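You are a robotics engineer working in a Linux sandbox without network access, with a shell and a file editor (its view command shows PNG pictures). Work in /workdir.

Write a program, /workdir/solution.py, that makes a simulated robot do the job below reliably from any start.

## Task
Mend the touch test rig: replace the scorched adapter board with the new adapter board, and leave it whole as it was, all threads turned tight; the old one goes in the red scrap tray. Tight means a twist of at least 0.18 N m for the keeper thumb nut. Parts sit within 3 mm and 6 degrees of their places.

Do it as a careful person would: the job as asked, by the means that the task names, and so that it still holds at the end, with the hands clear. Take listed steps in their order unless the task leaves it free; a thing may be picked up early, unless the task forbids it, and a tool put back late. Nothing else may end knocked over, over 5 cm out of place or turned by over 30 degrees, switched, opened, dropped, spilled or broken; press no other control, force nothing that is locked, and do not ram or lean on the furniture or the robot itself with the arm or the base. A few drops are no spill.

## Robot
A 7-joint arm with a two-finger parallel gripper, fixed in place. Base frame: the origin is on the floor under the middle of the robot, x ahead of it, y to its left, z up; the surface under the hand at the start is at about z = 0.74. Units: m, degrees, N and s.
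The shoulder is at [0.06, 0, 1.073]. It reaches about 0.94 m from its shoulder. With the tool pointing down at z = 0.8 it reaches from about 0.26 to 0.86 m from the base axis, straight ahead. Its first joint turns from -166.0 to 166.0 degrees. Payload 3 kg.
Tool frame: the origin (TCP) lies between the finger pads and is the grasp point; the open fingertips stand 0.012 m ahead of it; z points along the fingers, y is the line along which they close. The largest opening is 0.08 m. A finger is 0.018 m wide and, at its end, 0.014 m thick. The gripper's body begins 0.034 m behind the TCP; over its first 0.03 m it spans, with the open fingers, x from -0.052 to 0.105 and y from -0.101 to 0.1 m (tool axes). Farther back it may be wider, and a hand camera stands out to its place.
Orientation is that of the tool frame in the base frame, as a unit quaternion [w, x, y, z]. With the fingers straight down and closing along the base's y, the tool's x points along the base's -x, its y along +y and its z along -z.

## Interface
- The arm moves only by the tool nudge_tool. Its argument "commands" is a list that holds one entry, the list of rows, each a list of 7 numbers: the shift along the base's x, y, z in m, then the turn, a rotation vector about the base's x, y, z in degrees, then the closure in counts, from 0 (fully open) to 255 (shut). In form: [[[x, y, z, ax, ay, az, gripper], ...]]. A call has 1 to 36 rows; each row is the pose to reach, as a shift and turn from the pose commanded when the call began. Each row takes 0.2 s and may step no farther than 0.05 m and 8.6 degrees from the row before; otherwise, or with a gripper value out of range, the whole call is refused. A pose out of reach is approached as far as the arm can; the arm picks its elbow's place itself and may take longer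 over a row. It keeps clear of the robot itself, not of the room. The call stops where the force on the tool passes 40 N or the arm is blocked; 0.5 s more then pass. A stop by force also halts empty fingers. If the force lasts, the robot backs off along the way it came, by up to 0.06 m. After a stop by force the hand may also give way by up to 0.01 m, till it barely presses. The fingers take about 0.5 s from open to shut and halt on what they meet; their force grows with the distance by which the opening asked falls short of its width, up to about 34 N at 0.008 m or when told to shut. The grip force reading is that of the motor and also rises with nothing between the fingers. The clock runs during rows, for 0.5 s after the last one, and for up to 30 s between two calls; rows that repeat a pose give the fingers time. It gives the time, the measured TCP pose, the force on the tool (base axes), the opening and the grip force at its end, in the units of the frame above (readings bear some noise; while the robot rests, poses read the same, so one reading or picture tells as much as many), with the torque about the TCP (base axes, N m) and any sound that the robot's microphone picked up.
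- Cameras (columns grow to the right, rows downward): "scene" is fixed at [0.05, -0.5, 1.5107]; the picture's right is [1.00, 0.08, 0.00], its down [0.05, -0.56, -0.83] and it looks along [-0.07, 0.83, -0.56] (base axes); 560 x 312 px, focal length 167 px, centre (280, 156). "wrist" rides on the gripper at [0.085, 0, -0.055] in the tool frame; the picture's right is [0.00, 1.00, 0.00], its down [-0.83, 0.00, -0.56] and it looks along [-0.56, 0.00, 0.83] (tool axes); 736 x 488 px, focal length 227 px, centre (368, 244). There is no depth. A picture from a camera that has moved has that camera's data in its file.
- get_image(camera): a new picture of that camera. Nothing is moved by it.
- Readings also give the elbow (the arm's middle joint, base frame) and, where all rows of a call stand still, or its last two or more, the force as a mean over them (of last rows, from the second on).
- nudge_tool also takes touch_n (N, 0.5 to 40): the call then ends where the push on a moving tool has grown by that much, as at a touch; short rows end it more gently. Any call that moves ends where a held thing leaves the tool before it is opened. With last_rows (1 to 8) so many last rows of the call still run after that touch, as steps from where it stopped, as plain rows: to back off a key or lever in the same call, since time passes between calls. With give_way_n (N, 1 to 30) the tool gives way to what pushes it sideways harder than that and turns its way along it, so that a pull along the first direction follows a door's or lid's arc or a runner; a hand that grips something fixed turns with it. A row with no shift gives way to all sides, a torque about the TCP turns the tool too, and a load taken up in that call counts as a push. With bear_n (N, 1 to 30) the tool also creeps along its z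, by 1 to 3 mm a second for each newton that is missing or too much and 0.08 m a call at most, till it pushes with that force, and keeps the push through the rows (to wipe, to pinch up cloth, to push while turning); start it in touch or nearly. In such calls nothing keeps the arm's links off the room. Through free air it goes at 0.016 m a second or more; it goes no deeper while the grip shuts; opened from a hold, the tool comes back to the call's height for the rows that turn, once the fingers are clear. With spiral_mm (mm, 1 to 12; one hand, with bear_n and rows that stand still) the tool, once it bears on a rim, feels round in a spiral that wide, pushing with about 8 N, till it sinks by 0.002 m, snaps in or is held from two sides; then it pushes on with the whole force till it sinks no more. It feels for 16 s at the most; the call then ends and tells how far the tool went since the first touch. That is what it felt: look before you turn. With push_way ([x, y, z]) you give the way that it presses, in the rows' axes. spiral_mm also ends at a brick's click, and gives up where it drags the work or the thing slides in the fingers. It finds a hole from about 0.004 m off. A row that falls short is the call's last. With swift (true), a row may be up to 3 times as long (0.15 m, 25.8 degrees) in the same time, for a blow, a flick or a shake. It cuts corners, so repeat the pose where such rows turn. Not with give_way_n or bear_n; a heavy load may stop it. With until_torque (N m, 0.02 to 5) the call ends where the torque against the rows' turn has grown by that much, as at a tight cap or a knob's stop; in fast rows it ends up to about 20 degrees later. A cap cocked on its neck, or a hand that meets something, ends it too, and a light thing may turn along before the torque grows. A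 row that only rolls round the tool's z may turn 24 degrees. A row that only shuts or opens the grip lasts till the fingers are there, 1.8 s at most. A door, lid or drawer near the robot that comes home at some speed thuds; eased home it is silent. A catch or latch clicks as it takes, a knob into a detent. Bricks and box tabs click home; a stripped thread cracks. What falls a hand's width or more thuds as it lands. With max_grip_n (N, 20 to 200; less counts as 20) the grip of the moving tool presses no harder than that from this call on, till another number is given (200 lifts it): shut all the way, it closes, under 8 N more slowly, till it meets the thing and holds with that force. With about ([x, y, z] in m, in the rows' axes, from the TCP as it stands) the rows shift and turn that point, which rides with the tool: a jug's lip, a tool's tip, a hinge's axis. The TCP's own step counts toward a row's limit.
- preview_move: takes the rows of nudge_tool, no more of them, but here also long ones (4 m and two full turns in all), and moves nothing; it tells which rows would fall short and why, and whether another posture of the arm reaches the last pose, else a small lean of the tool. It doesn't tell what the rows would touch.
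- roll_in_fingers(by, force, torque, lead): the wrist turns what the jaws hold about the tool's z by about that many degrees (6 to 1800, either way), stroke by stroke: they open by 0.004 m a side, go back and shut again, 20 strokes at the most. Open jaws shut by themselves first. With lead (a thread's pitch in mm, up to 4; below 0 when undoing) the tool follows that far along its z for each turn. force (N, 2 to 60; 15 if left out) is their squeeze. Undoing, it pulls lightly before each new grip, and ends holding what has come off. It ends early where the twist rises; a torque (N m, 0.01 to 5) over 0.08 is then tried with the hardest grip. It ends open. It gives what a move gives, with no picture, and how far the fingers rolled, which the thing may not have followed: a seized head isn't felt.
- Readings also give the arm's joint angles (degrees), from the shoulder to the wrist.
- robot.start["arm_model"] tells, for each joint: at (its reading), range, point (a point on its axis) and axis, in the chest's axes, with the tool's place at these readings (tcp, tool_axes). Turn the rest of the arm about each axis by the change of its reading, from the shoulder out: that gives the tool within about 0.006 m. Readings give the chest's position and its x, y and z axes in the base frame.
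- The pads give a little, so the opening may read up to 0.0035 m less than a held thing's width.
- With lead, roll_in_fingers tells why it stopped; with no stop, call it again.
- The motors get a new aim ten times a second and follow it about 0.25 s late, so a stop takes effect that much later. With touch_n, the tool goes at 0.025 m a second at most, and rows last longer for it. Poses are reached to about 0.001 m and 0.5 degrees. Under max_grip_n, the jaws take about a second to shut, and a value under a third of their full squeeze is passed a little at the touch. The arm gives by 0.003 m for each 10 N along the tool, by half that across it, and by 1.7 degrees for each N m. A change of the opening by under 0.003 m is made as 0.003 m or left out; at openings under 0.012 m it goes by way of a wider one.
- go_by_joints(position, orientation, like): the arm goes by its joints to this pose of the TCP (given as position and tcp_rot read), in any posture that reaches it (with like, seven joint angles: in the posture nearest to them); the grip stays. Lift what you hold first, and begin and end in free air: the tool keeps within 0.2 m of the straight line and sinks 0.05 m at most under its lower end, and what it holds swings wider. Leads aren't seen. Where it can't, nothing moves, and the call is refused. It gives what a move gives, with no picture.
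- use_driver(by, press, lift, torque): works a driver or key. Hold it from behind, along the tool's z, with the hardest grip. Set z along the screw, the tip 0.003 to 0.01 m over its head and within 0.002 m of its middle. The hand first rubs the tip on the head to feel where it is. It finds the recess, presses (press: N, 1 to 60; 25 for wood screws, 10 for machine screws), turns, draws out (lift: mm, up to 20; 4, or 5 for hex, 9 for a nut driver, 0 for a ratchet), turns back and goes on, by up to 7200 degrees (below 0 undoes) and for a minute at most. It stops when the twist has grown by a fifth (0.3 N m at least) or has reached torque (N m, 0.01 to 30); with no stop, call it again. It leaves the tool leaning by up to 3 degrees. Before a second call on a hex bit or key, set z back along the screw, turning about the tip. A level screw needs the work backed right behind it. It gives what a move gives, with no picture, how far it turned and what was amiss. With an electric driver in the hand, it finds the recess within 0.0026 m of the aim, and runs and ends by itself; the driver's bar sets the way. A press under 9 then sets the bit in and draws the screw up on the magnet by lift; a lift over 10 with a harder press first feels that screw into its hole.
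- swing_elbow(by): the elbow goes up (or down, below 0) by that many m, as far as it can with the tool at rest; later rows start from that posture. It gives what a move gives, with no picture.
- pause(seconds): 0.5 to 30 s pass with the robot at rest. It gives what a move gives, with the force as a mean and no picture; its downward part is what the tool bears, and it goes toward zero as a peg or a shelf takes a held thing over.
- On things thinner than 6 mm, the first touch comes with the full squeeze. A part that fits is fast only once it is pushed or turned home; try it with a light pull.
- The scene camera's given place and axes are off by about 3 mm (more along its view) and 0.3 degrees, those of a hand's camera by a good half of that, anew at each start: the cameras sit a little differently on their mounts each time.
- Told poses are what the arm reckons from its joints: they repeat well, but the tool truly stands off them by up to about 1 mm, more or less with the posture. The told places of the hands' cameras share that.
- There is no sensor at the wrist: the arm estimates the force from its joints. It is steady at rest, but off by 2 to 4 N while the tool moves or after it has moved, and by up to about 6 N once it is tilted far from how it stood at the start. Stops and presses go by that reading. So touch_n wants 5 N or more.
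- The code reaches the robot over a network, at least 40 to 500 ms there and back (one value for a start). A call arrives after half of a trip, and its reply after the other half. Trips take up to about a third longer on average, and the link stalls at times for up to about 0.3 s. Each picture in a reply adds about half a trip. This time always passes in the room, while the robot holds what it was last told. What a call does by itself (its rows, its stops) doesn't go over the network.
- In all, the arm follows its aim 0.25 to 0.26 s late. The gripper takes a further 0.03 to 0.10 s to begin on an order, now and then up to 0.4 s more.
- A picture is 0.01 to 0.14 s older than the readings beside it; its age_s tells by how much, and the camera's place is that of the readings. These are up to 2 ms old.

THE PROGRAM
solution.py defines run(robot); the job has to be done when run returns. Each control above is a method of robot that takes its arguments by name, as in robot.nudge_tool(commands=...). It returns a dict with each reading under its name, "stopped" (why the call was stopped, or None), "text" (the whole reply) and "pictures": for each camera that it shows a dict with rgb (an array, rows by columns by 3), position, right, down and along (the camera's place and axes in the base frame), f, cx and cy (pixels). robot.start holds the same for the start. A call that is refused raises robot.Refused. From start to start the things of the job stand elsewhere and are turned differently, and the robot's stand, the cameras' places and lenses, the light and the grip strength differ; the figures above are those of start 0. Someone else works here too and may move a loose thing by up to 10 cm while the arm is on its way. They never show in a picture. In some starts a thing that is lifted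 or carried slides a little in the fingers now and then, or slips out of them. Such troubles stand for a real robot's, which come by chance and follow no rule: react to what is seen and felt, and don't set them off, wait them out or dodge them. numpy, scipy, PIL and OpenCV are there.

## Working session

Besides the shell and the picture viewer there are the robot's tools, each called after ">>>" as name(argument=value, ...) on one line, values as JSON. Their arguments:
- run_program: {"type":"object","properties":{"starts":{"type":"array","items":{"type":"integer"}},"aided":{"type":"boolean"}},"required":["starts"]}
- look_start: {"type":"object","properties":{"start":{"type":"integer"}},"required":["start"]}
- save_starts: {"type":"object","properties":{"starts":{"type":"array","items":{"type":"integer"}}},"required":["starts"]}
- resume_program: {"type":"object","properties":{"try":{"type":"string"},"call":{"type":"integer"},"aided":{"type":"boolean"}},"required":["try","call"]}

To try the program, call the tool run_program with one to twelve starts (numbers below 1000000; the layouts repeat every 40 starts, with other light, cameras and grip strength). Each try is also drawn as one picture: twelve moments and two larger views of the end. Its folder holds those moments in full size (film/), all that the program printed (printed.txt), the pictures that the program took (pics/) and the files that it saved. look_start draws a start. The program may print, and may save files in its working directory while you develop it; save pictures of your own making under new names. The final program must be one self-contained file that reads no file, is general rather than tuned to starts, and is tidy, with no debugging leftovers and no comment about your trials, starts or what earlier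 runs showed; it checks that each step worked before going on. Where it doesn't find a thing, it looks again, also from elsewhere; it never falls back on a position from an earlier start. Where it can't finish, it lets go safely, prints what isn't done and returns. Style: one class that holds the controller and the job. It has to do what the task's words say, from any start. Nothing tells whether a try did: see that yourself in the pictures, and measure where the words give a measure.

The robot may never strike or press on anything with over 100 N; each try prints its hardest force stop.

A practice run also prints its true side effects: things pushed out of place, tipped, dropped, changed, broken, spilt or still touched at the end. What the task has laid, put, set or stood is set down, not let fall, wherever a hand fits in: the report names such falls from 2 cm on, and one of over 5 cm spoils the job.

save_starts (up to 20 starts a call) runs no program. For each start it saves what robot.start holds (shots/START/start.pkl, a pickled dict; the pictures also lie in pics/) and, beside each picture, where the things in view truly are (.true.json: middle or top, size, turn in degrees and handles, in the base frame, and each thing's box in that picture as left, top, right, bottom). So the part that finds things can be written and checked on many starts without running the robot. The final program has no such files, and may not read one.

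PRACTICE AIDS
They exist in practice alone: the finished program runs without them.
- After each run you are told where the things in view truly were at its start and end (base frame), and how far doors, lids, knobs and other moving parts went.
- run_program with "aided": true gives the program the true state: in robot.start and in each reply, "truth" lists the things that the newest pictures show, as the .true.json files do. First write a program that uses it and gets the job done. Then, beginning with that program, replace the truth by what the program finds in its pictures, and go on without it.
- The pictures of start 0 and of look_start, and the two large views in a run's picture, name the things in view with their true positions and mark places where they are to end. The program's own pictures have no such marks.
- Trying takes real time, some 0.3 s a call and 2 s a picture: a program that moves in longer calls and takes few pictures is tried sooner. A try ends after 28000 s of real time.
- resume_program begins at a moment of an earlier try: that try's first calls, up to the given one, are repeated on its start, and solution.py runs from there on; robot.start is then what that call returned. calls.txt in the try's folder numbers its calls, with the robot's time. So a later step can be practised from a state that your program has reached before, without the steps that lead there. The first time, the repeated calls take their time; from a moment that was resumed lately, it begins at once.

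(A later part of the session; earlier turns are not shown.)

>>> run_program(starts=[210,211,212,213,214,215,216,217,218,219])

```text
start 210: the program ran to its end; ended at 493 s after 281 calls; force stops 0; side effects: none; picture: runs/032_start210/film.png
truly, at the start (base frame, m): new adapter board middle [0.705, 0.331, 0.749], turned 30.0 degrees; keeper bar middle [0.664, 0.062, 0.786], turned -90.0 degrees; keeper thumb nut middle [0.664, 0.061, 0.798], turned -90.0 degrees; clear guard middle [0.664, 0.085, 0.802], turned -90.0 degrees; scorched adapter board middle [0.664, 0.105, 0.785], turned -90.0 degrees; red scrap tray top [0.654, -0.2, 0.744], turned -90.0 degrees
truly, at the end (base frame, m): new adapter board middle [0.664, 0.105, 0.785], turned -90.0 degrees; keeper bar middle [0.665, 0.061, 0.786], turned -90.0 degrees; keeper thumb nut middle [0.664, 0.061, 0.798], turned 14.0 degrees; clear guard middle [0.664, 0.085, 0.802], turned -90.0 degrees; scorched adapter board middle [0.655, -0.206, 0.753], turned -90.0 degrees; red scrap tray top [0.654, -0.2, 0.744], turned -90.0 degrees; test rig leaflet middle [0.92, 0.053, 0.873], turned -91.0 degrees; red scrap tray middle [0.654, -0.2, 0.752], turned -90.0 degrees
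The rig is mended.

start 211: the program ran to its end; ended at 453 s after 264 calls; force stops 0; side effects: none; picture: runs/032_start211/film.png
truly, at the start (base frame, m): new adapter board middle [0.56, 0.523, 0.749], turned -46.0 degrees; keeper bar middle [0.664, 0.112, 0.786], turned -90.0 degrees; keeper thumb nut middle [0.664, 0.111, 0.798], turned -90.0 degrees; clear guard middle [0.664, 0.135, 0.802], turned -90.0 degrees; scorched adapter board middle [0.664, 0.155, 0.785], turned -90.0 degrees; red scrap tray top [0.654, -0.15, 0.744], turned -90.0 degrees; red scrap tray middle [0.654, -0.15, 0.752], turned -90.0 degrees
truly, at the end (base frame, m): new adapter board middle [0.664, 0.155, 0.785], turned -90.0 degrees; keeper bar middle [0.664, 0.112, 0.786], turned -90.0 degrees; keeper thumb nut middle [0.664, 0.111, 0.798], turned 24.0 degrees; clear guard middle [0.664, 0.135, 0.802], turned -90.0 degrees; scorched adapter board middle [0.655, -0.159, 0.753], turned -92.0 degrees; red scrap tray top [0.654, -0.15, 0.744], turned -90.0 degrees; test rig leaflet middle [0.915, 0.132, 0.873], turned -76.0 degrees; red scrap tray middle [0.654, -0.15, 0.752], turned -90.0 degrees
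The rig is mended.

start 212: the program ran to its end; ended at 476 s after 280 calls; force stops 0; side effects: none; picture: runs/032_start212/film.png
truly, at the start (base frame, m): new adapter board middle [0.22, 0.785, 0.751], turned 58.0 degrees; keeper bar middle [0.532, 0.548, 0.786], turned -45.0 degrees; keeper thumb nut middle [0.532, 0.548, 0.798], turned -45.0 degrees; clear guard middle [0.515, 0.565, 0.802], turned -45.0 degrees; scorched adapter board middle [0.501, 0.579, 0.785], turned -45.0 degrees; red scrap tray top [0.71, 0.356, 0.744], turned -45.0 degrees; red scrap tray middle [0.71, 0.356, 0.752], turned -45.0 degrees
truly, at the end (base frame, m): new adapter board middle [0.502, 0.579, 0.785], turned -45.0 degrees; keeper bar middle [0.532, 0.549, 0.786], turned -45.0 degrees; keeper thumb nut middle [0.532, 0.548, 0.798], turned 62.0 degrees; clear guard middle [0.515, 0.565, 0.802], turned -45.0 degrees; scorched adapter board middle [0.715, 0.353, 0.753], turned -46.0 degrees; red scrap tray top [0.71, 0.356, 0.744], turned -45.0 degrees; red scrap tray middle [0.71, 0.356, 0.752], turned -45.0 degrees
The rig is mended.

start 213: the program ran to its end; ended at 466 s after 278 calls; force stops 1, the hardest at 40 N; side effects: none; picture: runs/032_start213/film.png
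truly, at the start (base frame, m): new adapter board middle [0.674, 0.361, 0.751], turned -110.0 degrees; clear guard middle [0.664, 0.135, 0.802], turned -90.0 degrees; scorched adapter board middle [0.664, 0.155, 0.785], turned -90.0 degrees; red scrap tray top [0.654, -0.15, 0.744], turned -90.0 degrees; red scrap tray middle [0.654, -0.15, 0.752], turned -90.0 degrees
truly, at the end (base frame, m): new adapter board middle [0.664, 0.155, 0.785], turned -90.0 degrees; keeper bar middle [0.665, 0.111, 0.786], turned -90.0 degrees; keeper thumb nut middle [0.664, 0.111, 0.798], turned 17.0 degrees; clear guard middle [0.664, 0.135, 0.802], turned -90.0 degrees; scorched adapter board middle [0.655, -0.156, 0.753], turned -91.0 degrees; red scrap tray top [0.654, -0.15, 0.744], turned -90.0 degrees; test rig leaflet middle [0.909, 0.191, 0.873], turned -96.0 degrees; red scrap tray middle [0.654, -0.15, 0.752], turned -90.0 degrees
The rig is mended.

start 214: the program ran to its end; ended at 528 s after 264 calls; force stops 0; side effects: none; picture: runs/032_start214/film.png
truly, at the start (base frame, m): new adapter board middle [0.144, 0.665, 0.749], turned 138.0 degrees; keeper bar middle [0.497, 0.513, 0.786], turned -45.0 degrees; keeper thumb nut middle [0.497, 0.513, 0.798], turned -45.0 degrees; clear guard middle [0.48, 0.53, 0.802], turned -45.0 degrees; scorched adapter board middle [0.466, 0.544, 0.785], turned -45.0 degrees; red scrap tray top [0.675, 0.321, 0.744], turned -45.0 degrees; red scrap tray middle [0.675, 0.321, 0.752], turned -45.0 degrees; test rig leaflet middle [0.628, 0.661, 0.873], turned -47.0 degrees
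truly, at the end (base frame, m): new adapter board middle [0.466, 0.544, 0.785], turned -45.0 degrees; keeper bar middle [0.497, 0.513, 0.786], turned -45.0 degrees; keeper thumb nut middle [0.497, 0.513, 0.798], turned 64.0 degrees; clear guard middle [0.48, 0.53, 0.802], turned -45.0 degrees; scorched adapter board middle [0.68, 0.315, 0.753], turned -46.0 degrees; red scrap tray top [0.675, 0.321, 0.744], turned -45.0 degrees; test rig leaflet middle [0.628, 0.661, 0.873], turned -47.0 degrees; red scrap tray middle [0.675, 0.321, 0.752], turned -45.0 degrees
The rig is mended.

start 215: the program ran to its end; ended at 548 s after 265 calls; force stops 0; side effects: none; picture: runs/032_start215/film.png
truly, at the start (base frame, m): new adapter board middle [0.331, 0.657, 0.751], turned 26.0 degrees; keeper bar middle [0.568, 0.513, 0.786], turned -45.0 degrees; keeper thumb nut middle [0.568, 0.513, 0.798], turned -45.0 degrees; clear guard middle [0.551, 0.53, 0.802], turned -45.0 degrees; scorched adapter board middle [0.537, 0.544, 0.785], turned -45.0 degrees; red scrap tray top [0.745, 0.321, 0.744], turned -45.0 degrees
truly, at the end (base frame, m): new adapter board middle [0.537, 0.544, 0.785], turned -45.0 degrees; keeper bar middle [0.568, 0.513, 0.786], turned -45.0 degrees; keeper thumb nut middle [0.568, 0.513, 0.798], turned 58.0 degrees; clear guard middle [0.551, 0.53, 0.802], turned -45.0 degrees; scorched adapter board middle [0.751, 0.315, 0.753], turned -46.0 degrees; red scrap tray top [0.745, 0.321, 0.744], turned -45.0 degrees; red scrap tray middle [0.745, 0.321, 0.752], turned -45.0 degrees; test rig leaflet middle [0.726, 0.722, 0.873], turned -49.0 degrees
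The rig is mended.

start 216: the program ran to its end; ended at 582 s after 349 calls; force stops 0; side effects: none; picture: runs/032_start216/film.png
truly, at the start (base frame, m): new adapter board middle [0.283, 0.815, 0.749], turned 22.0 degrees; keeper bar middle [0.426, 0.584, 0.786], turned -45.0 degrees; keeper thumb nut middle [0.427, 0.583, 0.798], turned -45.0 degrees; clear guard middle [0.41, 0.6, 0.802], turned -45.0 degrees; scorched adapter board middle [0.395, 0.614, 0.785], turned -45.0 degrees; red scrap tray top [0.604, 0.392, 0.744], turned -45.0 degrees
truly, at the end (base frame, m): new adapter board middle [0.395, 0.614, 0.785], turned -45.0 degrees; keeper bar middle [0.426, 0.585, 0.786], turned -45.0 degrees; keeper thumb nut middle [0.426, 0.583, 0.798], turned 65.0 degrees; clear guard middle [0.41, 0.6, 0.802], turned -45.0 degrees; scorched adapter board middle [0.609, 0.387, 0.753], turned -46.0 degrees; red scrap tray top [0.604, 0.392, 0.744], turned -45.0 degrees; red scrap tray middle [0.604, 0.392, 0.752], turned -45.0 degrees; test rig leaflet middle [0.536, 0.863, 0.873], turned -47.0 degrees
Trying again: the new board has to be taken anew.
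Trying again: the keeper bar isn't where it was.
Trying again: the keeper bar has to be taken anew.
Trying again: the keeper bar has to be taken anew.
The rig is mended.

start 217: the program ran to its end; ended at 499 s after 287 calls; force stops 0; side effects: none; picture: runs/032_start217/film.png
truly, at the start (base frame, m): new adapter board middle [0.687, -0.253, 0.749], turned 85.0 degrees; keeper bar middle [0.549, -0.461, 0.786], turned -135.0 degrees; keeper thumb nut middle [0.548, -0.462, 0.798], turned -135.0 degrees; clear guard middle [0.565, -0.445, 0.802], turned -135.0 degrees; scorched adapter board middle [0.579, -0.43, 0.785], turned -135.0 degrees; red scrap tray top [0.357, -0.639, 0.744], turned -135.0 degrees; red scrap tray middle [0.357, -0.639, 0.752], turned -135.0 degrees
truly, at the end (base frame, m): new adapter board middle [0.579, -0.431, 0.785], turned -135.0 degrees; keeper bar middle [0.548, -0.46, 0.786], turned -135.0 degrees; keeper thumb nut middle [0.548, -0.462, 0.798], turned -31.0 degrees; clear guard middle [0.565, -0.445, 0.802], turned -135.0 degrees; scorched adapter board middle [0.353, -0.642, 0.753], turned -137.0 degrees; red scrap tray top [0.357, -0.639, 0.744], turned -135.0 degrees; red scrap tray middle [0.357, -0.639, 0.752], turned -135.0 degrees; test rig leaflet middle [0.813, -0.527, 0.873], turned -137.0 degrees
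Trying again: the keeper bar slipped out of the fingers.
Trying again: the new board has to be taken anew.
The rig is mended.

start 218: the program ran to its end; ended at 487 s after 265 calls; force stops 1, the hardest at 40 N; side effects: none; picture: runs/032_start218/film.png
truly, at the start (base frame, m): new adapter board middle [0.517, 0.305, 0.749], turned 65.0 degrees; keeper bar middle [0.664, -0.038, 0.786], turned -90.0 degrees; keeper thumb nut middle [0.664, -0.039, 0.798], turned -90.0 degrees; clear guard middle [0.664, -0.015, 0.802], turned -90.0 degrees; scorched adapter board middle [0.664, 0.005, 0.785], turned -90.0 degrees; red scrap tray top [0.654, -0.3, 0.744], turned -90.0 degrees
truly, at the end (base frame, m): new adapter board middle [0.664, 0.005, 0.785], turned -90.0 degrees; keeper bar middle [0.664, -0.038, 0.786], turned -91.0 degrees; keeper thumb nut middle [0.664, -0.039, 0.798], turned 13.0 degrees; clear guard middle [0.664, -0.015, 0.802], turned -90.0 degrees; scorched adapter board middle [0.654, -0.307, 0.753], turned -91.0 degrees; red scrap tray top [0.654, -0.3, 0.744], turned -90.0 degrees; test rig leaflet middle [0.891, 0.05, 0.873], turned -100.0 degrees; red scrap tray middle [0.654, -0.3, 0.752], turned -90.0 degrees
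The rig is mended.

start 219: the program ran to its end; ended at 537 s after 268 calls; force stops 0; side effects: none; picture: runs/032_start219/film.png
truly, at the start (base frame, m): new adapter board middle [0.254, 0.612, 0.749], turned 25.0 degrees; keeper bar middle [0.497, 0.513, 0.786], turned -45.0 degrees; keeper thumb nut middle [0.497, 0.513, 0.798], turned -45.0 degrees; clear guard middle [0.48, 0.53, 0.802], turned -45.0 degrees; scorched adapter board middle [0.466, 0.544, 0.785], turned -45.0 degrees; red scrap tray top [0.675, 0.321, 0.744], turned -45.0 degrees
truly, at the end (base frame, m): new adapter board middle [0.466, 0.544, 0.785], turned -45.0 degrees; keeper bar middle [0.496, 0.513, 0.786], turned -45.0 degrees; keeper thumb nut middle [0.497, 0.513, 0.798], turned 58.0 degrees; clear guard middle [0.48, 0.53, 0.802], turned -45.0 degrees; scorched adapter board middle [0.679, 0.315, 0.753], turned -46.0 degrees; red scrap tray top [0.675, 0.321, 0.744], turned -45.0 degrees; red scrap tray middle [0.675, 0.321, 0.752], turned -45.0 degrees; test rig leaflet middle [0.652, 0.696, 0.873], turned -60.0 degrees
The rig is mended.
```

```bash
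cd /workdir && ls runs/032_start213; for r in 213 218; do echo == $r; grep -n -i "force\|stop" runs/032_start$r/calls.txt | grep -v touch_n | head -8 | cut -c1-260; done; head -5 runs/032_start213/calls.txt | cut -c1-200; cat runs/032_start213/printed.txt
```

```text
calls.txt
film
film.png
pics
printed.txt
solution.py
== 213
== 218
1 3.2 s nudge_tool
2 3.2 s get_image
3 6.9 s nudge_tool
4 7.0 s get_image
5 10.0 s nudge_tool
The rig is mended.
```

View /workdir/runs/032_start216/film.png

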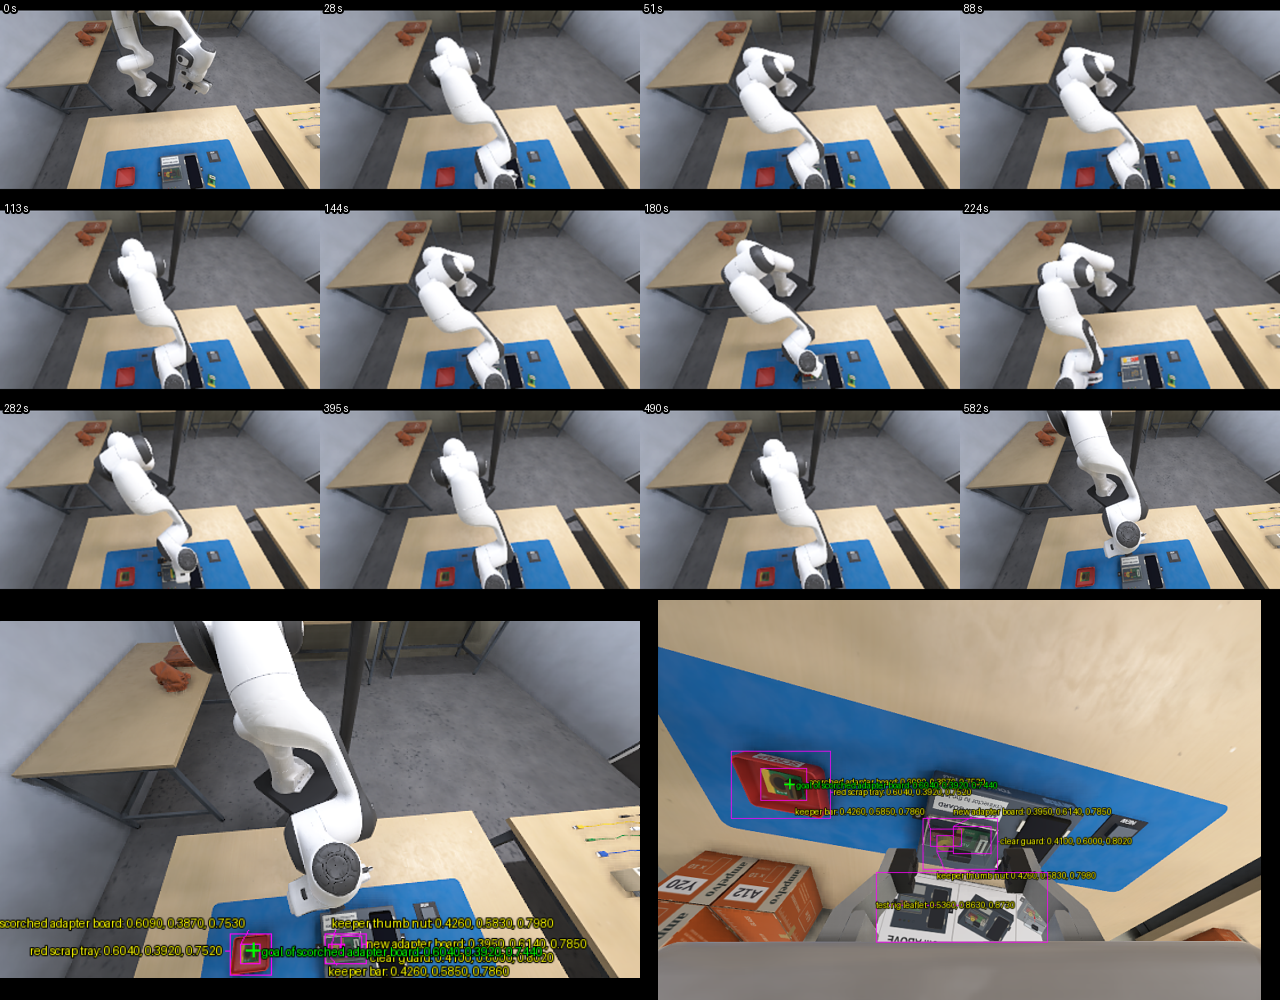

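```bash
cd /workdir && grep -i "force" runs/0{25,26,27,29,30,31}_*/log.txt | grep "\* call" | grep -v "026_" | cut -c1-220; for r in 60 66; do n=$(grep -i "\* call.*force" runs/031_start$r/log.txt | awk '{print $3}'); echo == $r $n; grep -B6 -A2 "\* call $n " runs/031_start$r/log.txt | cut -c1-160; awk -v n=$n '$1>=n-4 && $1<=n+3' runs/031_start$r/rows.txt | cut -c1-220; done
```

```text
runs/027_start101/log.txt:  * call 125 [] stopped in row 16: the force on the tool passed its limit at 42 N (the readings are from after the stop); the commanded pose is now the measured one
runs/027_start101/log.txt:  * call 354 ['heard: snap'] stopped in row 16: the force on the tool changed by as much as was asked; the commanded pose now lies on the row's line, as far along as the tool got
runs/027_start141/log.txt:  * call 126 [] stopped in row 16: the force on the tool passed its limit at 42 N (the readings are from after the stop); the commanded pose is now the measured one
runs/027_start62/log.txt:  * call 123 [] stopped in row 16: the force on the tool passed its limit at 42 N (the readings are from after the stop); the commanded pose is now the measured one
runs/027_start62/log.txt:  * call 299 ['heard: snap'] stopped in row 17: the force on the tool changed by as much as was asked; the commanded pose now lies on the row's line, as far along as the tool got
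runs/029_start41/log.txt:  * call 337 ['heard: snap'] stopped in row 18: the force on the tool changed by as much as was asked; the commanded pose now lies on the row's line, as far along as the tool got
runs/029_start43/log.txt:  * call 304 ['heard: snap'] stopped in row 16: the force on the tool changed by as much as was asked; the commanded pose now lies on the row's line, as far along as the tool got
runs/029_start44/log.txt:  * call 348 ['heard: snap'] stopped in row 17: the force on the tool changed by as much as was asked; the commanded pose now lies on the row's line, as far along as the tool got
runs/029_start53/log.txt:  * call 305 ['heard: snap'] stopped in row 14: the force on the tool changed by as much as was asked; the commanded pose now lies on the row's line, as far along as the tool got
runs/029_start55/log.txt:  * call 321 ['heard: snap'] stopped in row 16: the force on the tool changed by as much as was asked; the commanded pose now lies on the row's line, as far along as the tool got
runs/029_start58/log.txt:  * call 297 ['heard: snap'] stopped in row 14: the force on the tool changed by as much as was asked; the commanded pose now lies on the row's line, as far along as the tool got
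runs/030_start47/log.txt:  * call 325 ['heard: snap'] stopped in row 17: the force on the tool changed by as much as was asked; the commanded pose now lies on the row's line, as far along as the tool got
runs/030_start48/log.txt:  * call 362 ['heard: snap'] stopped in row 16: the force on the tool changed by as much as was asked; the commanded pose now lies on the row's line, as far along as the tool got
runs/030_start49/log.txt:  * call 336 ['heard: snap'] stopped in row 15: the force on the tool changed by as much as was asked; the commanded pose now lies on the row's line, as far along as the tool got
runs/030_start50/log.txt:  * call 373 ['heard: snap'] stopped in row 13: the force on the tool changed by as much as was asked; the commanded pose now lies on the row's line, as far along as the tool got
runs/030_start51/log.txt:  * call 340 ['heard: snap'] stopped in row 15: the force on the tool changed by as much as was asked; the commanded pose now lies on the row's line, as far along as the tool got
runs/030_start54/log.txt:  * call 373 ['heard: snap'] stopped in row 15: the force on the tool changed by as much as was asked; the commanded pose now lies on the row's line, as far along as the tool got
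runs/030_start57/log.txt:  * call 351 ['heard: snap'] stopped in row 16: the force on the tool changed by as much as was asked; the commanded pose now lies on the row's line, as far along as the tool got
runs/030_start59/log.txt:  * call 373 ['heard: snap'] stopped in row 16: the force on the tool changed by as much as was asked; the commanded pose now lies on the row's line, as far along as the tool got
runs/030_start63/log.txt:  * call 337 ['heard: snap'] stopped in row 14: the force on the tool changed by as much as was asked; the commanded pose now lies on the row's line, as far along as the tool got
runs/031_start42/log.txt:  * call 302 ['heard: snap'] stopped in row 16: the force on the tool changed by as much as was asked; the commanded pose now lies on the row's line, as far along as the tool got
runs/031_start60/log.txt:    * call 288 [] stopped in row 1: the force on the tool passed its limit at 40 N (the readings are from after the stop); the commanded pose is now the measured one
runs/031_start60/log.txt:  * call 317 ['heard: snap'] stopped in row 16: the force on the tool changed by as much as was asked; the commanded pose now lies on the row's line, as far along as the tool got
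runs/031_start65/log.txt:  * call 326 ['heard: snap'] stopped in row 17: the force on the tool changed by as much as was asked; the commanded pose now lies on the row's line, as far along as the tool got
runs/031_start66/log.txt:    * call 36 [] stopped in row 1: the force on the tool passed its limit at 40 N (the readings are from after the stop); the commanded pose is now the measured one
runs/031_start66/log.txt:  * call 329 ['heard: snap'] stopped in row 13: the force on the tool changed by as much as was asked; the commanded pose now lies on the row's line, as far along as the tool got
runs/031_start67/log.txt:  * call 341 ['heard: snap'] stopped in row 16: the force on the tool changed by as much as was asked; the commanded pose now lies on the row's line, as far along as the tool got
runs/031_start69/log.txt:  * call 334 ['heard: snap'] stopped in row 17: the force on the tool changed by as much as was asked; the commanded pose now lies on the row's line, as far along as the tool got
runs/031_start70/log.txt:  * call 309 ['heard: snap'] stopped in row 15: the force on the tool changed by as much as was asked; the commanded pose now lies on the row's line, as far along as the tool got
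runs/031_start73/log.txt:  * call 334 ['heard: snap'] stopped in row 16: the force on the tool changed by as much as was asked; the commanded pose now lies on the row's line, as far along as the tool got
runs/031_start76/log.txt:  * call 345 ['heard: snap'] stopped in row 17: the force on the tool changed by as much as was asked; the commanded pose now lies on the row's line, as far along as the tool got
== 60 288 317
  feel short 0.0 off [ 0.2 -0.5]
  held (0.2 0.0 14.6 r[ 0.  -0.2  0. ]) 0.0248
  [pic 39]  nut(0, -24, 42, 157, 0)
  see_hold (-0.0 0.0 -0.1 r[0. 0. 0.]) 
  feel short -0.4 off [-0.2 -0.7]
  > screw_on  t=502
    * call 288 [] stopped in row 1: the force on the tool passed its limit at 40 N (the readings are from after the stop); the commanded pose is now the measure
    twist 0.35
    twist 0.47
--
  confirm guard True (-110.3 -160.2 -36.0 y0.2 t0.0)
  feel short -0.1 off [-0.2  0.1]
  held (-0.5 0.0 50.6 r[0.  0.3 0. ]) 0.0353
  [pic 42]  guard(0, -1, 38, 0, 0)
  see_hold (0.0 0.0 0.4 r[0. 0. 0.]) 
  feel short 0.2 off [0.2 0.1]
  * call 317 ['heard: snap'] stopped in row 16: the force on the tool changed by as much as was asked; the commanded pose now lies on the row's line, as far alo
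  press True (-0.2 0.1 50.3 y0.1 t0.2)
  [pic 43]  guard(1, 0, 26, 0, 0)
== 66 36 329
  plan_grip ('(0.0 0.0 14.5 r[0. 0. 0.])', 0.026, 0.039)
  [pic 9] 
    q=0.88
  confirm thumb nut True (-0.5 -23.9 15.0 y-0.0 t0.0)
  feel short -0.4 off [ 0.4 -0.3]
  > unscrew  t=50
    * call 36 [] stopped in row 1: the force on the tool passed its limit at 40 N (the readings are from after the stop); the commanded pose is now the measured
  held (0.4 0.0 14.2 r[0. 0. 0.]) 0.0245
  > park  t=173
--
  confirm guard True (-110.1 -160.5 -36.0 y0.1 t0.0)
  feel short 0.6 off [0.1 0.6]
  held (0.0 0.0 51.7 r[ 0. -0.  0.]) 0.0352
  [pic 42]  guard(0, 0, 39, 0, 0)
  see_hold (0.0 0.0 -0.0 r[ 0. -0.  0.]) 
  feel short -0.3 off [0.2 0.1]
  * call 329 ['heard: snap'] stopped in row 13: the force on the tool changed by as much as was asked; the commanded pose now lies on the row's line, as far alo
  press True (-0.2 0.1 51.5 y0.0 t0.0)
  [pic 43]  guard(0, 0, 26, 0, 0)grep: runs/025_*/log.txt: No such file or directory
awk: fatal: cannot open file `$1>=n-4 && $1<=n+3' for reading: No such file or directory
awk: fatal: cannot open file `$1>=n-4 && $1<=n+3' for reading: No such file or directory
```

```bash
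cd /workdir && awk '$1>=280 && $1<=292' runs/031_start60/rows.txt | cut -c1-170; echo; awk '$1>=26 && $1<=44' runs/031_start66/rows.txt | cut -c1-170; grep -n "def unscrew" -B28 src/d_job.py | head -5; grep -h "twist" runs/03[01]_*/log.txt | awk '{print $2}' | sort -n | awk '{a[NR]=$1} END{print NR, a[1], a[int(NR/10)], a[int(NR/2)], a[NR]}'
```

```text
280 608.0 2 {} [0.5328, 0.5476, 0.8086] [1.3, 3.3, -0.9] [0.09, -0.05, 0.27] 0.0248 45.2 -84.7  
281 611.8 14 {'until_torque': 0.33} [0.5314, 0.5485, 0.808] [2.3, 6.0, -0.8] [-0.1, -0.01, 0.07] 0.0248 45.4 69.5  
282 613.8 2 {} [0.5314, 0.5485, 0.808] [0.8, 0.1, -0.6] [0.05, 0.0, 0.08] 0.0367 0.2 69.7  
283 616.6 9 {} [0.5323, 0.5471, 0.8084] [-0.3, -2.4, 0.3] [0.25, -0.11, 0.23] 0.0367 0.1 -84.6  
284 618.2 2 {} [0.5325, 0.5479, 0.8086] [1.3, 1.0, 0.0] [0.43, -0.2, 0.11] 0.0248 44.9 -84.4  
285 622.0 14 {'until_torque': 0.33} [0.5316, 0.5481, 0.8079] [2.1, 4.3, -0.6] [0.16, -0.18, 0.21] 0.0248 44.9 69.6  
286 624.2 2 {} [0.5316, 0.5481, 0.8078] [0.8, -1.1, -0.5] [0.2, -0.14, 0.25] 0.0367 0.0 69.5  
287 627.0 9 {} [0.5316, 0.5467, 0.8077] [-0.4, 1.2, -1.1] [-0.06, -0.11, 0.12] 0.0367 0.1 -84.5  
288 628.2 2 {} [0.5326, 0.5479, 0.8078] [0.5, 0.9, -1.3] [0.06, 0.11, 0.11] 0.0338 3.7 -84.4 stopped in row 1: the force on the tool passed its limit at 40 N (the reading
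289 632.5 14 {'until_torque': 0.33} [0.5319, 0.5481, 0.8071] [-2.2, -1.6, 3.2] [0.08, -0.03, 0.24] 0.0245 44.3 66.5 stopped in row 14: the torque grew by the amount asked
290 633.9 2 {} [0.532, 0.5481, 0.8062] [-0.2, 0.4, -0.2] [0.03, -0.08, 0.11] 0.0374 0.1 66.3  
291 636.4 7 {} [0.5321, 0.5479, 0.806] [-1.8, -1.3, 0.8] [0.22, -0.31, 0.03] 0.0374 0.1 -34.9  
292 638.0 2 {} [0.5322, 0.5477, 0.8062] [-3.0, -1.8, 2.4] [0.15, -0.34, 0.01] 0.0248 45.5 -34.9  

26 44.0 10 {} [0.6132, -0.0382, 0.8454] [1.5, -0.6, 1.3] [-0.07, 0.04, 0.01] 0.0393 0.0 -4.2  
28 45.5 4 {} [0.6128, -0.0396, 0.8304] [0.7, -1.2, -0.3] [-0.03, -0.17, 0.04] 0.0393 0.1 -4.3  
29 46.5 2 {} [0.614, -0.0397, 0.8305] [1.1, -0.6, 0.1] [-0.04, -0.17, 0.02] 0.0393 0.0 -4.3  
30 48.5 7 {'touch_n': 7.0} [0.6136, -0.0396, 0.8051] [1.8, 0.2, 1.1] [-0.23, 0.08, 0.07] 0.0393 0.0 -4.4  
31 49.7 2 {} [0.6136, -0.0391, 0.8052] [1.9, 1.8, 1.4] [-0.27, 0.07, 0.11] 0.0251 38.0 -4.4  
32 51.8 8 {} [0.6136, -0.0391, 0.8057] [-1.9, 0.0, 2.7] [-0.19, 0.13, 0.21] 0.0251 37.5 -88.0  
33 53.0 3 {} [0.6136, -0.0391, 0.8057] [1.0, 1.8, -4.6] [-0.21, 0.15, 0.22] 0.0251 37.9 -88.0  
34 54.0 2 {} [0.6141, -0.0392, 0.8058] [1.8, -1.7, 2.2] [-0.08, 0.12, 0.16] 0.037 0.0 -87.8  
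35 56.4 9 {} [0.6146, -0.0394, 0.8058] [-1.6, -0.6, 0.5] [-0.13, -0.31, 0.01] 0.037 0.1 60.3  
36 57.2 2 {} [0.6137, -0.0398, 0.8057] [-2.0, -0.7, 1.5] [-0.11, -0.35, 0.09] 0.0245 38.0 60.2 stopped in row 1: the force on the tool passed its limit at 40 N (the readi
37 60.6 14 {} [0.6132, -0.0384, 0.8061] [2.1, 1.8, 0.7] [-0.13, 0.14, 0.0] 0.0245 37.9 -88.0  
38 61.7 3 {} [0.6133, -0.0384, 0.8061] [3.9, 2.6, -7.4] [-0.12, 0.1, 0.02] 0.0245 37.7 -88.0  
39 62.7 2 {} [0.6135, -0.0397, 0.8058] [1.5, 0.3, -0.2] [-0.35, 0.04, 0.09] 0.0367 0.1 -87.8  
40 65.1 9 {} [0.6134, -0.0394, 0.8063] [0.4, -0.3, 1.9] [-0.24, -0.03, 0.0] 0.0367 0.1 60.0  
41 66.3 2 {} [0.6135, -0.0392, 0.8065] [0.4, 0.0, 1.9] [-0.26, -0.01, 0.01] 0.0247 37.9 60.0  
42 69.6 14 {} [0.6134, -0.0388, 0.8068] [0.2, 0.2, 1.5] [-0.06, 0.0, -0.06] 0.0245 38.1 -87.8  
43 70.8 3 {} [0.6134, -0.0388, 0.8068] [0.2, 1.0, -4.5] [-0.07, -0.11, -0.1] 0.0245 38.2 -87.7  
44 71.8 2 {} [0.6136, -0.0391, 0.8068] [1.0, -1.9, 0.7] [0.04, -0.04, 0.13] 0.0367 0.1 -87.6  
570-        self.park()
571-        raise InterruptedError(f"the {name} has to be taken anew")
572-
573-    # ------------------------------------------------------------ the thumb nut
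574-
133 -0.15 -0.07 0.01 0.57
```

>>> run_program(starts=[220,221,222,223,224,225,226,227,228,229])

```text
start 220: the program ran to its end; ended at 488 s after 283 calls; force stops 1, the hardest at 40 N; side effects: none; picture: runs/033_start220/film.png
truly, at the start (base frame, m): new adapter board middle [0.296, 0.689, 0.751], turned -176.0 degrees; keeper bar middle [0.532, 0.548, 0.786], turned -45.0 degrees; keeper thumb nut middle [0.533, 0.548, 0.798], turned -45.0 degrees; clear guard middle [0.516, 0.565, 0.802], turned -45.0 degrees; scorched adapter board middle [0.501, 0.579, 0.785], turned -45.0 degrees; red scrap tray top [0.71, 0.356, 0.744], turned -45.0 degrees
truly, at the end (base frame, m): new adapter board middle [0.501, 0.579, 0.785], turned -45.0 degrees; keeper bar middle [0.533, 0.548, 0.786], turned -45.0 degrees; keeper thumb nut middle [0.533, 0.548, 0.798], turned 56.0 degrees; clear guard middle [0.516, 0.565, 0.802], turned -45.0 degrees; scorched adapter board middle [0.718, 0.351, 0.753], turned -46.0 degrees; red scrap tray top [0.71, 0.356, 0.744], turned -45.0 degrees; red scrap tray middle [0.71, 0.356, 0.752], turned -45.0 degrees; test rig leaflet middle [0.603, 0.815, 0.873], turned -28.0 degrees
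Trying again: the new board has to be taken anew.
The rig is mended.

start 221: the program ran to its end; ended at 598 s after 296 calls; force stops 0; side effects: none; picture: runs/033_start221/film.png
truly, at the start (base frame, m): new adapter board middle [0.171, 0.738, 0.749], turned -130.0 degrees; keeper bar middle [0.497, 0.513, 0.786], turned -45.0 degrees; keeper thumb nut middle [0.497, 0.513, 0.798], turned -45.0 degrees; clear guard middle [0.48, 0.53, 0.802], turned -45.0 degrees; scorched adapter board middle [0.466, 0.544, 0.785], turned -45.0 degrees; red scrap tray top [0.675, 0.321, 0.744], turned -45.0 degrees
truly, at the end (base frame, m): new adapter board middle [0.466, 0.544, 0.785], turned -45.0 degrees; keeper bar middle [0.498, 0.513, 0.786], turned -45.0 degrees; keeper thumb nut middle [0.497, 0.513, 0.798], turned 56.0 degrees; clear guard middle [0.48, 0.53, 0.802], turned -45.0 degrees; scorched adapter board middle [0.681, 0.315, 0.753], turned -46.0 degrees; red scrap tray top [0.675, 0.321, 0.744], turned -45.0 degrees; red scrap tray middle [0.675, 0.321, 0.752], turned -45.0 degrees; test rig leaflet middle [0.634, 0.689, 0.873], turned -51.0 degrees
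Trying again: the keeper bar slipped out of the fingers.
Trying again: the new board has to be taken anew.
The rig is mended.

start 222: the program ran to its end; ended at 523 s after 321 calls; force stops 0; side effects: none; picture: runs/033_start222/film.png
truly, at the start (base frame, m): new adapter board middle [0.824, 0.255, 0.749], turned 82.0 degrees; keeper bar middle [0.764, 0.012, 0.786], turned -90.0 degrees; keeper thumb nut middle [0.764, 0.011, 0.798], turned -90.0 degrees; clear guard middle [0.764, 0.035, 0.802], turned -90.0 degrees; scorched adapter board middle [0.764, 0.055, 0.785], turned -90.0 degrees; red scrap tray top [0.754, -0.25, 0.744], turned -90.0 degrees
truly, at the end (base frame, m): new adapter board middle [0.764, 0.055, 0.785], turned -90.0 degrees; keeper bar middle [0.765, 0.011, 0.786], turned -90.0 degrees; keeper thumb nut middle [0.764, 0.011, 0.798], turned 16.0 degrees; clear guard middle [0.764, 0.035, 0.802], turned -90.0 degrees; scorched adapter board middle [0.753, -0.258, 0.753], turned -91.0 degrees; red scrap tray top [0.754, -0.25, 0.744], turned -90.0 degrees; red scrap tray middle [0.754, -0.25, 0.752], turned -90.0 degrees; test rig leaflet middle [0.992, 0.134, 0.873], turned -88.0 degrees
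Trying again: the fingers missed the new board.
Trying again: the new board has to be taken anew.
Trying again: the keeper bar has to be taken anew.
The rig is mended.

start 223: the program ran to its end; ended at 550 s after 265 calls; force stops 0; side effects: none; picture: runs/033_start223/film.png
truly, at the start (base frame, m): new adapter board middle [0.577, 0.473, 0.756], turned 19.0 degrees; keeper bar middle [0.664, 0.112, 0.786], turned -90.0 degrees; keeper thumb nut middle [0.664, 0.111, 0.798], turned -90.0 degrees; clear guard middle [0.664, 0.135, 0.802], turned -90.0 degrees; scorched adapter board middle [0.664, 0.155, 0.785], turned -90.0 degrees; red scrap tray top [0.654, -0.15, 0.744], turned -90.0 degrees; red scrap tray middle [0.654, -0.15, 0.752], turned -90.0 degrees
truly, at the end (base frame, m): new adapter board middle [0.664, 0.155, 0.785], turned -90.0 degrees; keeper bar middle [0.664, 0.112, 0.786], turned -90.0 degrees; keeper thumb nut middle [0.664, 0.111, 0.798], turned 30.0 degrees; clear guard middle [0.664, 0.135, 0.802], turned -90.0 degrees; scorched adapter board middle [0.656, -0.156, 0.753], turned -92.0 degrees; red scrap tray top [0.654, -0.15, 0.744], turned -90.0 degrees; red scrap tray middle [0.654, -0.15, 0.752], turned -90.0 degrees; test rig leaflet middle [0.893, 0.26, 0.873], turned -95.0 degrees
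The rig is mended.

start 224: the program ran to its end; ended at 633 s after 308 calls; force stops 0; side effects: none; picture: runs/033_start224/film.png
truly, at the start (base frame, m): new adapter board middle [0.822, 0.356, 0.749], turned 125.0 degrees; keeper bar middle [0.764, 0.112, 0.786], turned -90.0 degrees; clear guard middle [0.764, 0.135, 0.802], turned -90.0 degrees; scorched adapter board middle [0.764, 0.155, 0.785], turned -90.0 degrees; red scrap tray top [0.754, -0.15, 0.744], turned -90.0 degrees
truly, at the end (base frame, m): new adapter board middle [0.764, 0.155, 0.785], turned -90.0 degrees; keeper bar middle [0.764, 0.112, 0.786], turned -90.0 degrees; keeper thumb nut middle [0.764, 0.111, 0.798], turned 28.0 degrees; clear guard middle [0.764, 0.135, 0.802], turned -90.0 degrees; scorched adapter board middle [0.753, -0.155, 0.753], turned -91.0 degrees; red scrap tray top [0.754, -0.15, 0.744], turned -90.0 degrees; red scrap tray middle [0.754, -0.15, 0.752], turned -90.0 degrees; test rig leaflet middle [0.996, 0.126, 0.873], turned -91.0 degrees
Trying again: the new board had to be drawn nearer first.
Trying again: the new board has to be taken anew.
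Trying again: the keeper bar isn't where it was.
The rig is mended.

start 225: the program ran to its end; ended at 449 s after 263 calls; force stops 0; side effects: none; picture: runs/033_start225/film.png
truly, at the start (base frame, m): new adapter board middle [0.219, 0.737, 0.749], turned -2.0 degrees; keeper bar middle [0.462, 0.619, 0.786], turned -45.0 degrees; keeper thumb nut middle [0.462, 0.619, 0.798], turned -45.0 degrees; clear guard middle [0.445, 0.636, 0.802], turned -45.0 degrees; scorched adapter board middle [0.431, 0.65, 0.785], turned -45.0 degrees; red scrap tray top [0.639, 0.427, 0.744], turned -45.0 degrees; red scrap tray middle [0.639, 0.427, 0.752], turned -45.0 degrees
truly, at the end (base frame, m): new adapter board middle [0.431, 0.65, 0.785], turned -45.0 degrees; keeper bar middle [0.461, 0.618, 0.786], turned -45.0 degrees; keeper thumb nut middle [0.462, 0.619, 0.798], turned 71.0 degrees; clear guard middle [0.445, 0.636, 0.802], turned -45.0 degrees; scorched adapter board middle [0.643, 0.424, 0.753], turned -44.0 degrees; red scrap tray top [0.639, 0.427, 0.744], turned -45.0 degrees; red scrap tray middle [0.639, 0.427, 0.752], turned -45.0 degrees
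The rig is mended.

start 226: the program ran to its end; ended at 528 s after 267 calls; force stops 1, the hardest at 40 N; side effects: none; picture: runs/033_start226/film.png
truly, at the start (base frame, m): new adapter board middle [0.65, 0.247, 0.749], turned 17.0 degrees; keeper bar middle [0.614, -0.038, 0.786], turned -90.0 degrees; keeper thumb nut middle [0.614, -0.039, 0.798], turned -90.0 degrees; clear guard middle [0.614, -0.015, 0.802], turned -90.0 degrees; scorched adapter board middle [0.614, 0.005, 0.785], turned -90.0 degrees; red scrap tray top [0.604, -0.3, 0.744], turned -90.0 degrees
truly, at the end (base frame, m): new adapter board middle [0.614, 0.005, 0.785], turned -90.0 degrees; keeper bar middle [0.615, -0.039, 0.786], turned -90.0 degrees; keeper thumb nut middle [0.614, -0.039, 0.798], turned 3.0 degrees; clear guard middle [0.614, -0.015, 0.802], turned -90.0 degrees; scorched adapter board middle [0.604, -0.31, 0.753], turned -91.0 degrees; red scrap tray top [0.604, -0.3, 0.744], turned -90.0 degrees; test rig leaflet middle [0.825, 0.008, 0.873], turned -87.0 degrees; red scrap tray middle [0.604, -0.3, 0.752], turned -90.0 degrees
The rig is mended.

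start 227: the program ran to its end; ended at 513 s after 280 calls; force stops 0; side effects: none; picture: runs/033_start227/film.png
truly, at the start (base frame, m): new adapter board middle [0.191, 0.743, 0.751], turned 153.0 degrees; keeper bar middle [0.462, 0.619, 0.786], turned -45.0 degrees; keeper thumb nut middle [0.462, 0.619, 0.798], turned -45.0 degrees; clear guard middle [0.445, 0.636, 0.802], turned -45.0 degrees; scorched adapter board middle [0.431, 0.65, 0.785], turned -45.0 degrees; red scrap tray top [0.639, 0.427, 0.744], turned -45.0 degrees
truly, at the end (base frame, m): new adapter board middle [0.43, 0.65, 0.785], turned -45.0 degrees; keeper bar middle [0.461, 0.619, 0.786], turned -45.0 degrees; keeper thumb nut middle [0.462, 0.619, 0.798], turned 70.0 degrees; clear guard middle [0.445, 0.636, 0.802], turned -45.0 degrees; scorched adapter board middle [0.646, 0.421, 0.753], turned -46.0 degrees; red scrap tray top [0.639, 0.427, 0.744], turned -45.0 degrees; red scrap tray middle [0.639, 0.427, 0.752], turned -45.0 degrees; test rig leaflet middle [0.626, 0.741, 0.873], turned -46.0 degrees
The rig is mended.

start 228: the program ran to its end; ended at 468 s after 271 calls; force stops 0; side effects: none; picture: runs/033_start228/film.png
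truly, at the start (base frame, m): new adapter board middle [0.683, 0.498, 0.749], turned 33.0 degrees; keeper bar middle [0.664, 0.212, 0.786], turned -90.0 degrees; keeper thumb nut middle [0.664, 0.211, 0.798], turned -90.0 degrees; clear guard middle [0.664, 0.235, 0.802], turned -90.0 degrees; scorched adapter board middle [0.664, 0.255, 0.785], turned -90.0 degrees; red scrap tray top [0.654, -0.05, 0.744], turned -90.0 degrees
truly, at the end (base frame, m): new adapter board middle [0.664, 0.255, 0.785], turned -90.0 degrees; keeper bar middle [0.664, 0.212, 0.786], turned -90.0 degrees; keeper thumb nut middle [0.664, 0.211, 0.798], turned 27.0 degrees; clear guard middle [0.664, 0.235, 0.802], turned -90.0 degrees; scorched adapter board middle [0.652, -0.055, 0.753], turned -91.0 degrees; red scrap tray top [0.654, -0.05, 0.744], turned -90.0 degrees; red scrap tray middle [0.654, -0.05, 0.752], turned -90.0 degrees; test rig leaflet middle [0.88, 0.369, 0.873], turned -93.0 degrees
The rig is mended.

start 229: the program ran to its end; ended at 543 s after 275 calls; force stops 0; side effects: none; picture: runs/033_start229/film.png
truly, at the start (base frame, m): new adapter board middle [0.11, 0.75, 0.749], turned -172.0 degrees; keeper bar middle [0.461, 0.548, 0.786], turned -45.0 degrees; keeper thumb nut middle [0.462, 0.548, 0.798], turned -45.0 degrees; clear guard middle [0.445, 0.565, 0.802], turned -45.0 degrees; scorched adapter board middle [0.431, 0.579, 0.785], turned -45.0 degrees; red scrap tray top [0.639, 0.356, 0.744], turned -45.0 degrees
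truly, at the end (base frame, m): new adapter board middle [0.431, 0.579, 0.785], turned -45.0 degrees; keeper bar middle [0.462, 0.549, 0.786], turned -45.0 degrees; keeper thumb nut middle [0.462, 0.548, 0.798], turned 67.0 degrees; clear guard middle [0.445, 0.565, 0.802], turned -45.0 degrees; scorched adapter board middle [0.646, 0.349, 0.753], turned -46.0 degrees; red scrap tray top [0.639, 0.356, 0.744], turned -45.0 degrees; red scrap tray middle [0.639, 0.356, 0.752], turned -45.0 degrees; test rig leaflet middle [0.596, 0.714, 0.873], turned -41.0 degrees
Trying again: the guard slipped out of the fingers.
The rig is mended.
```

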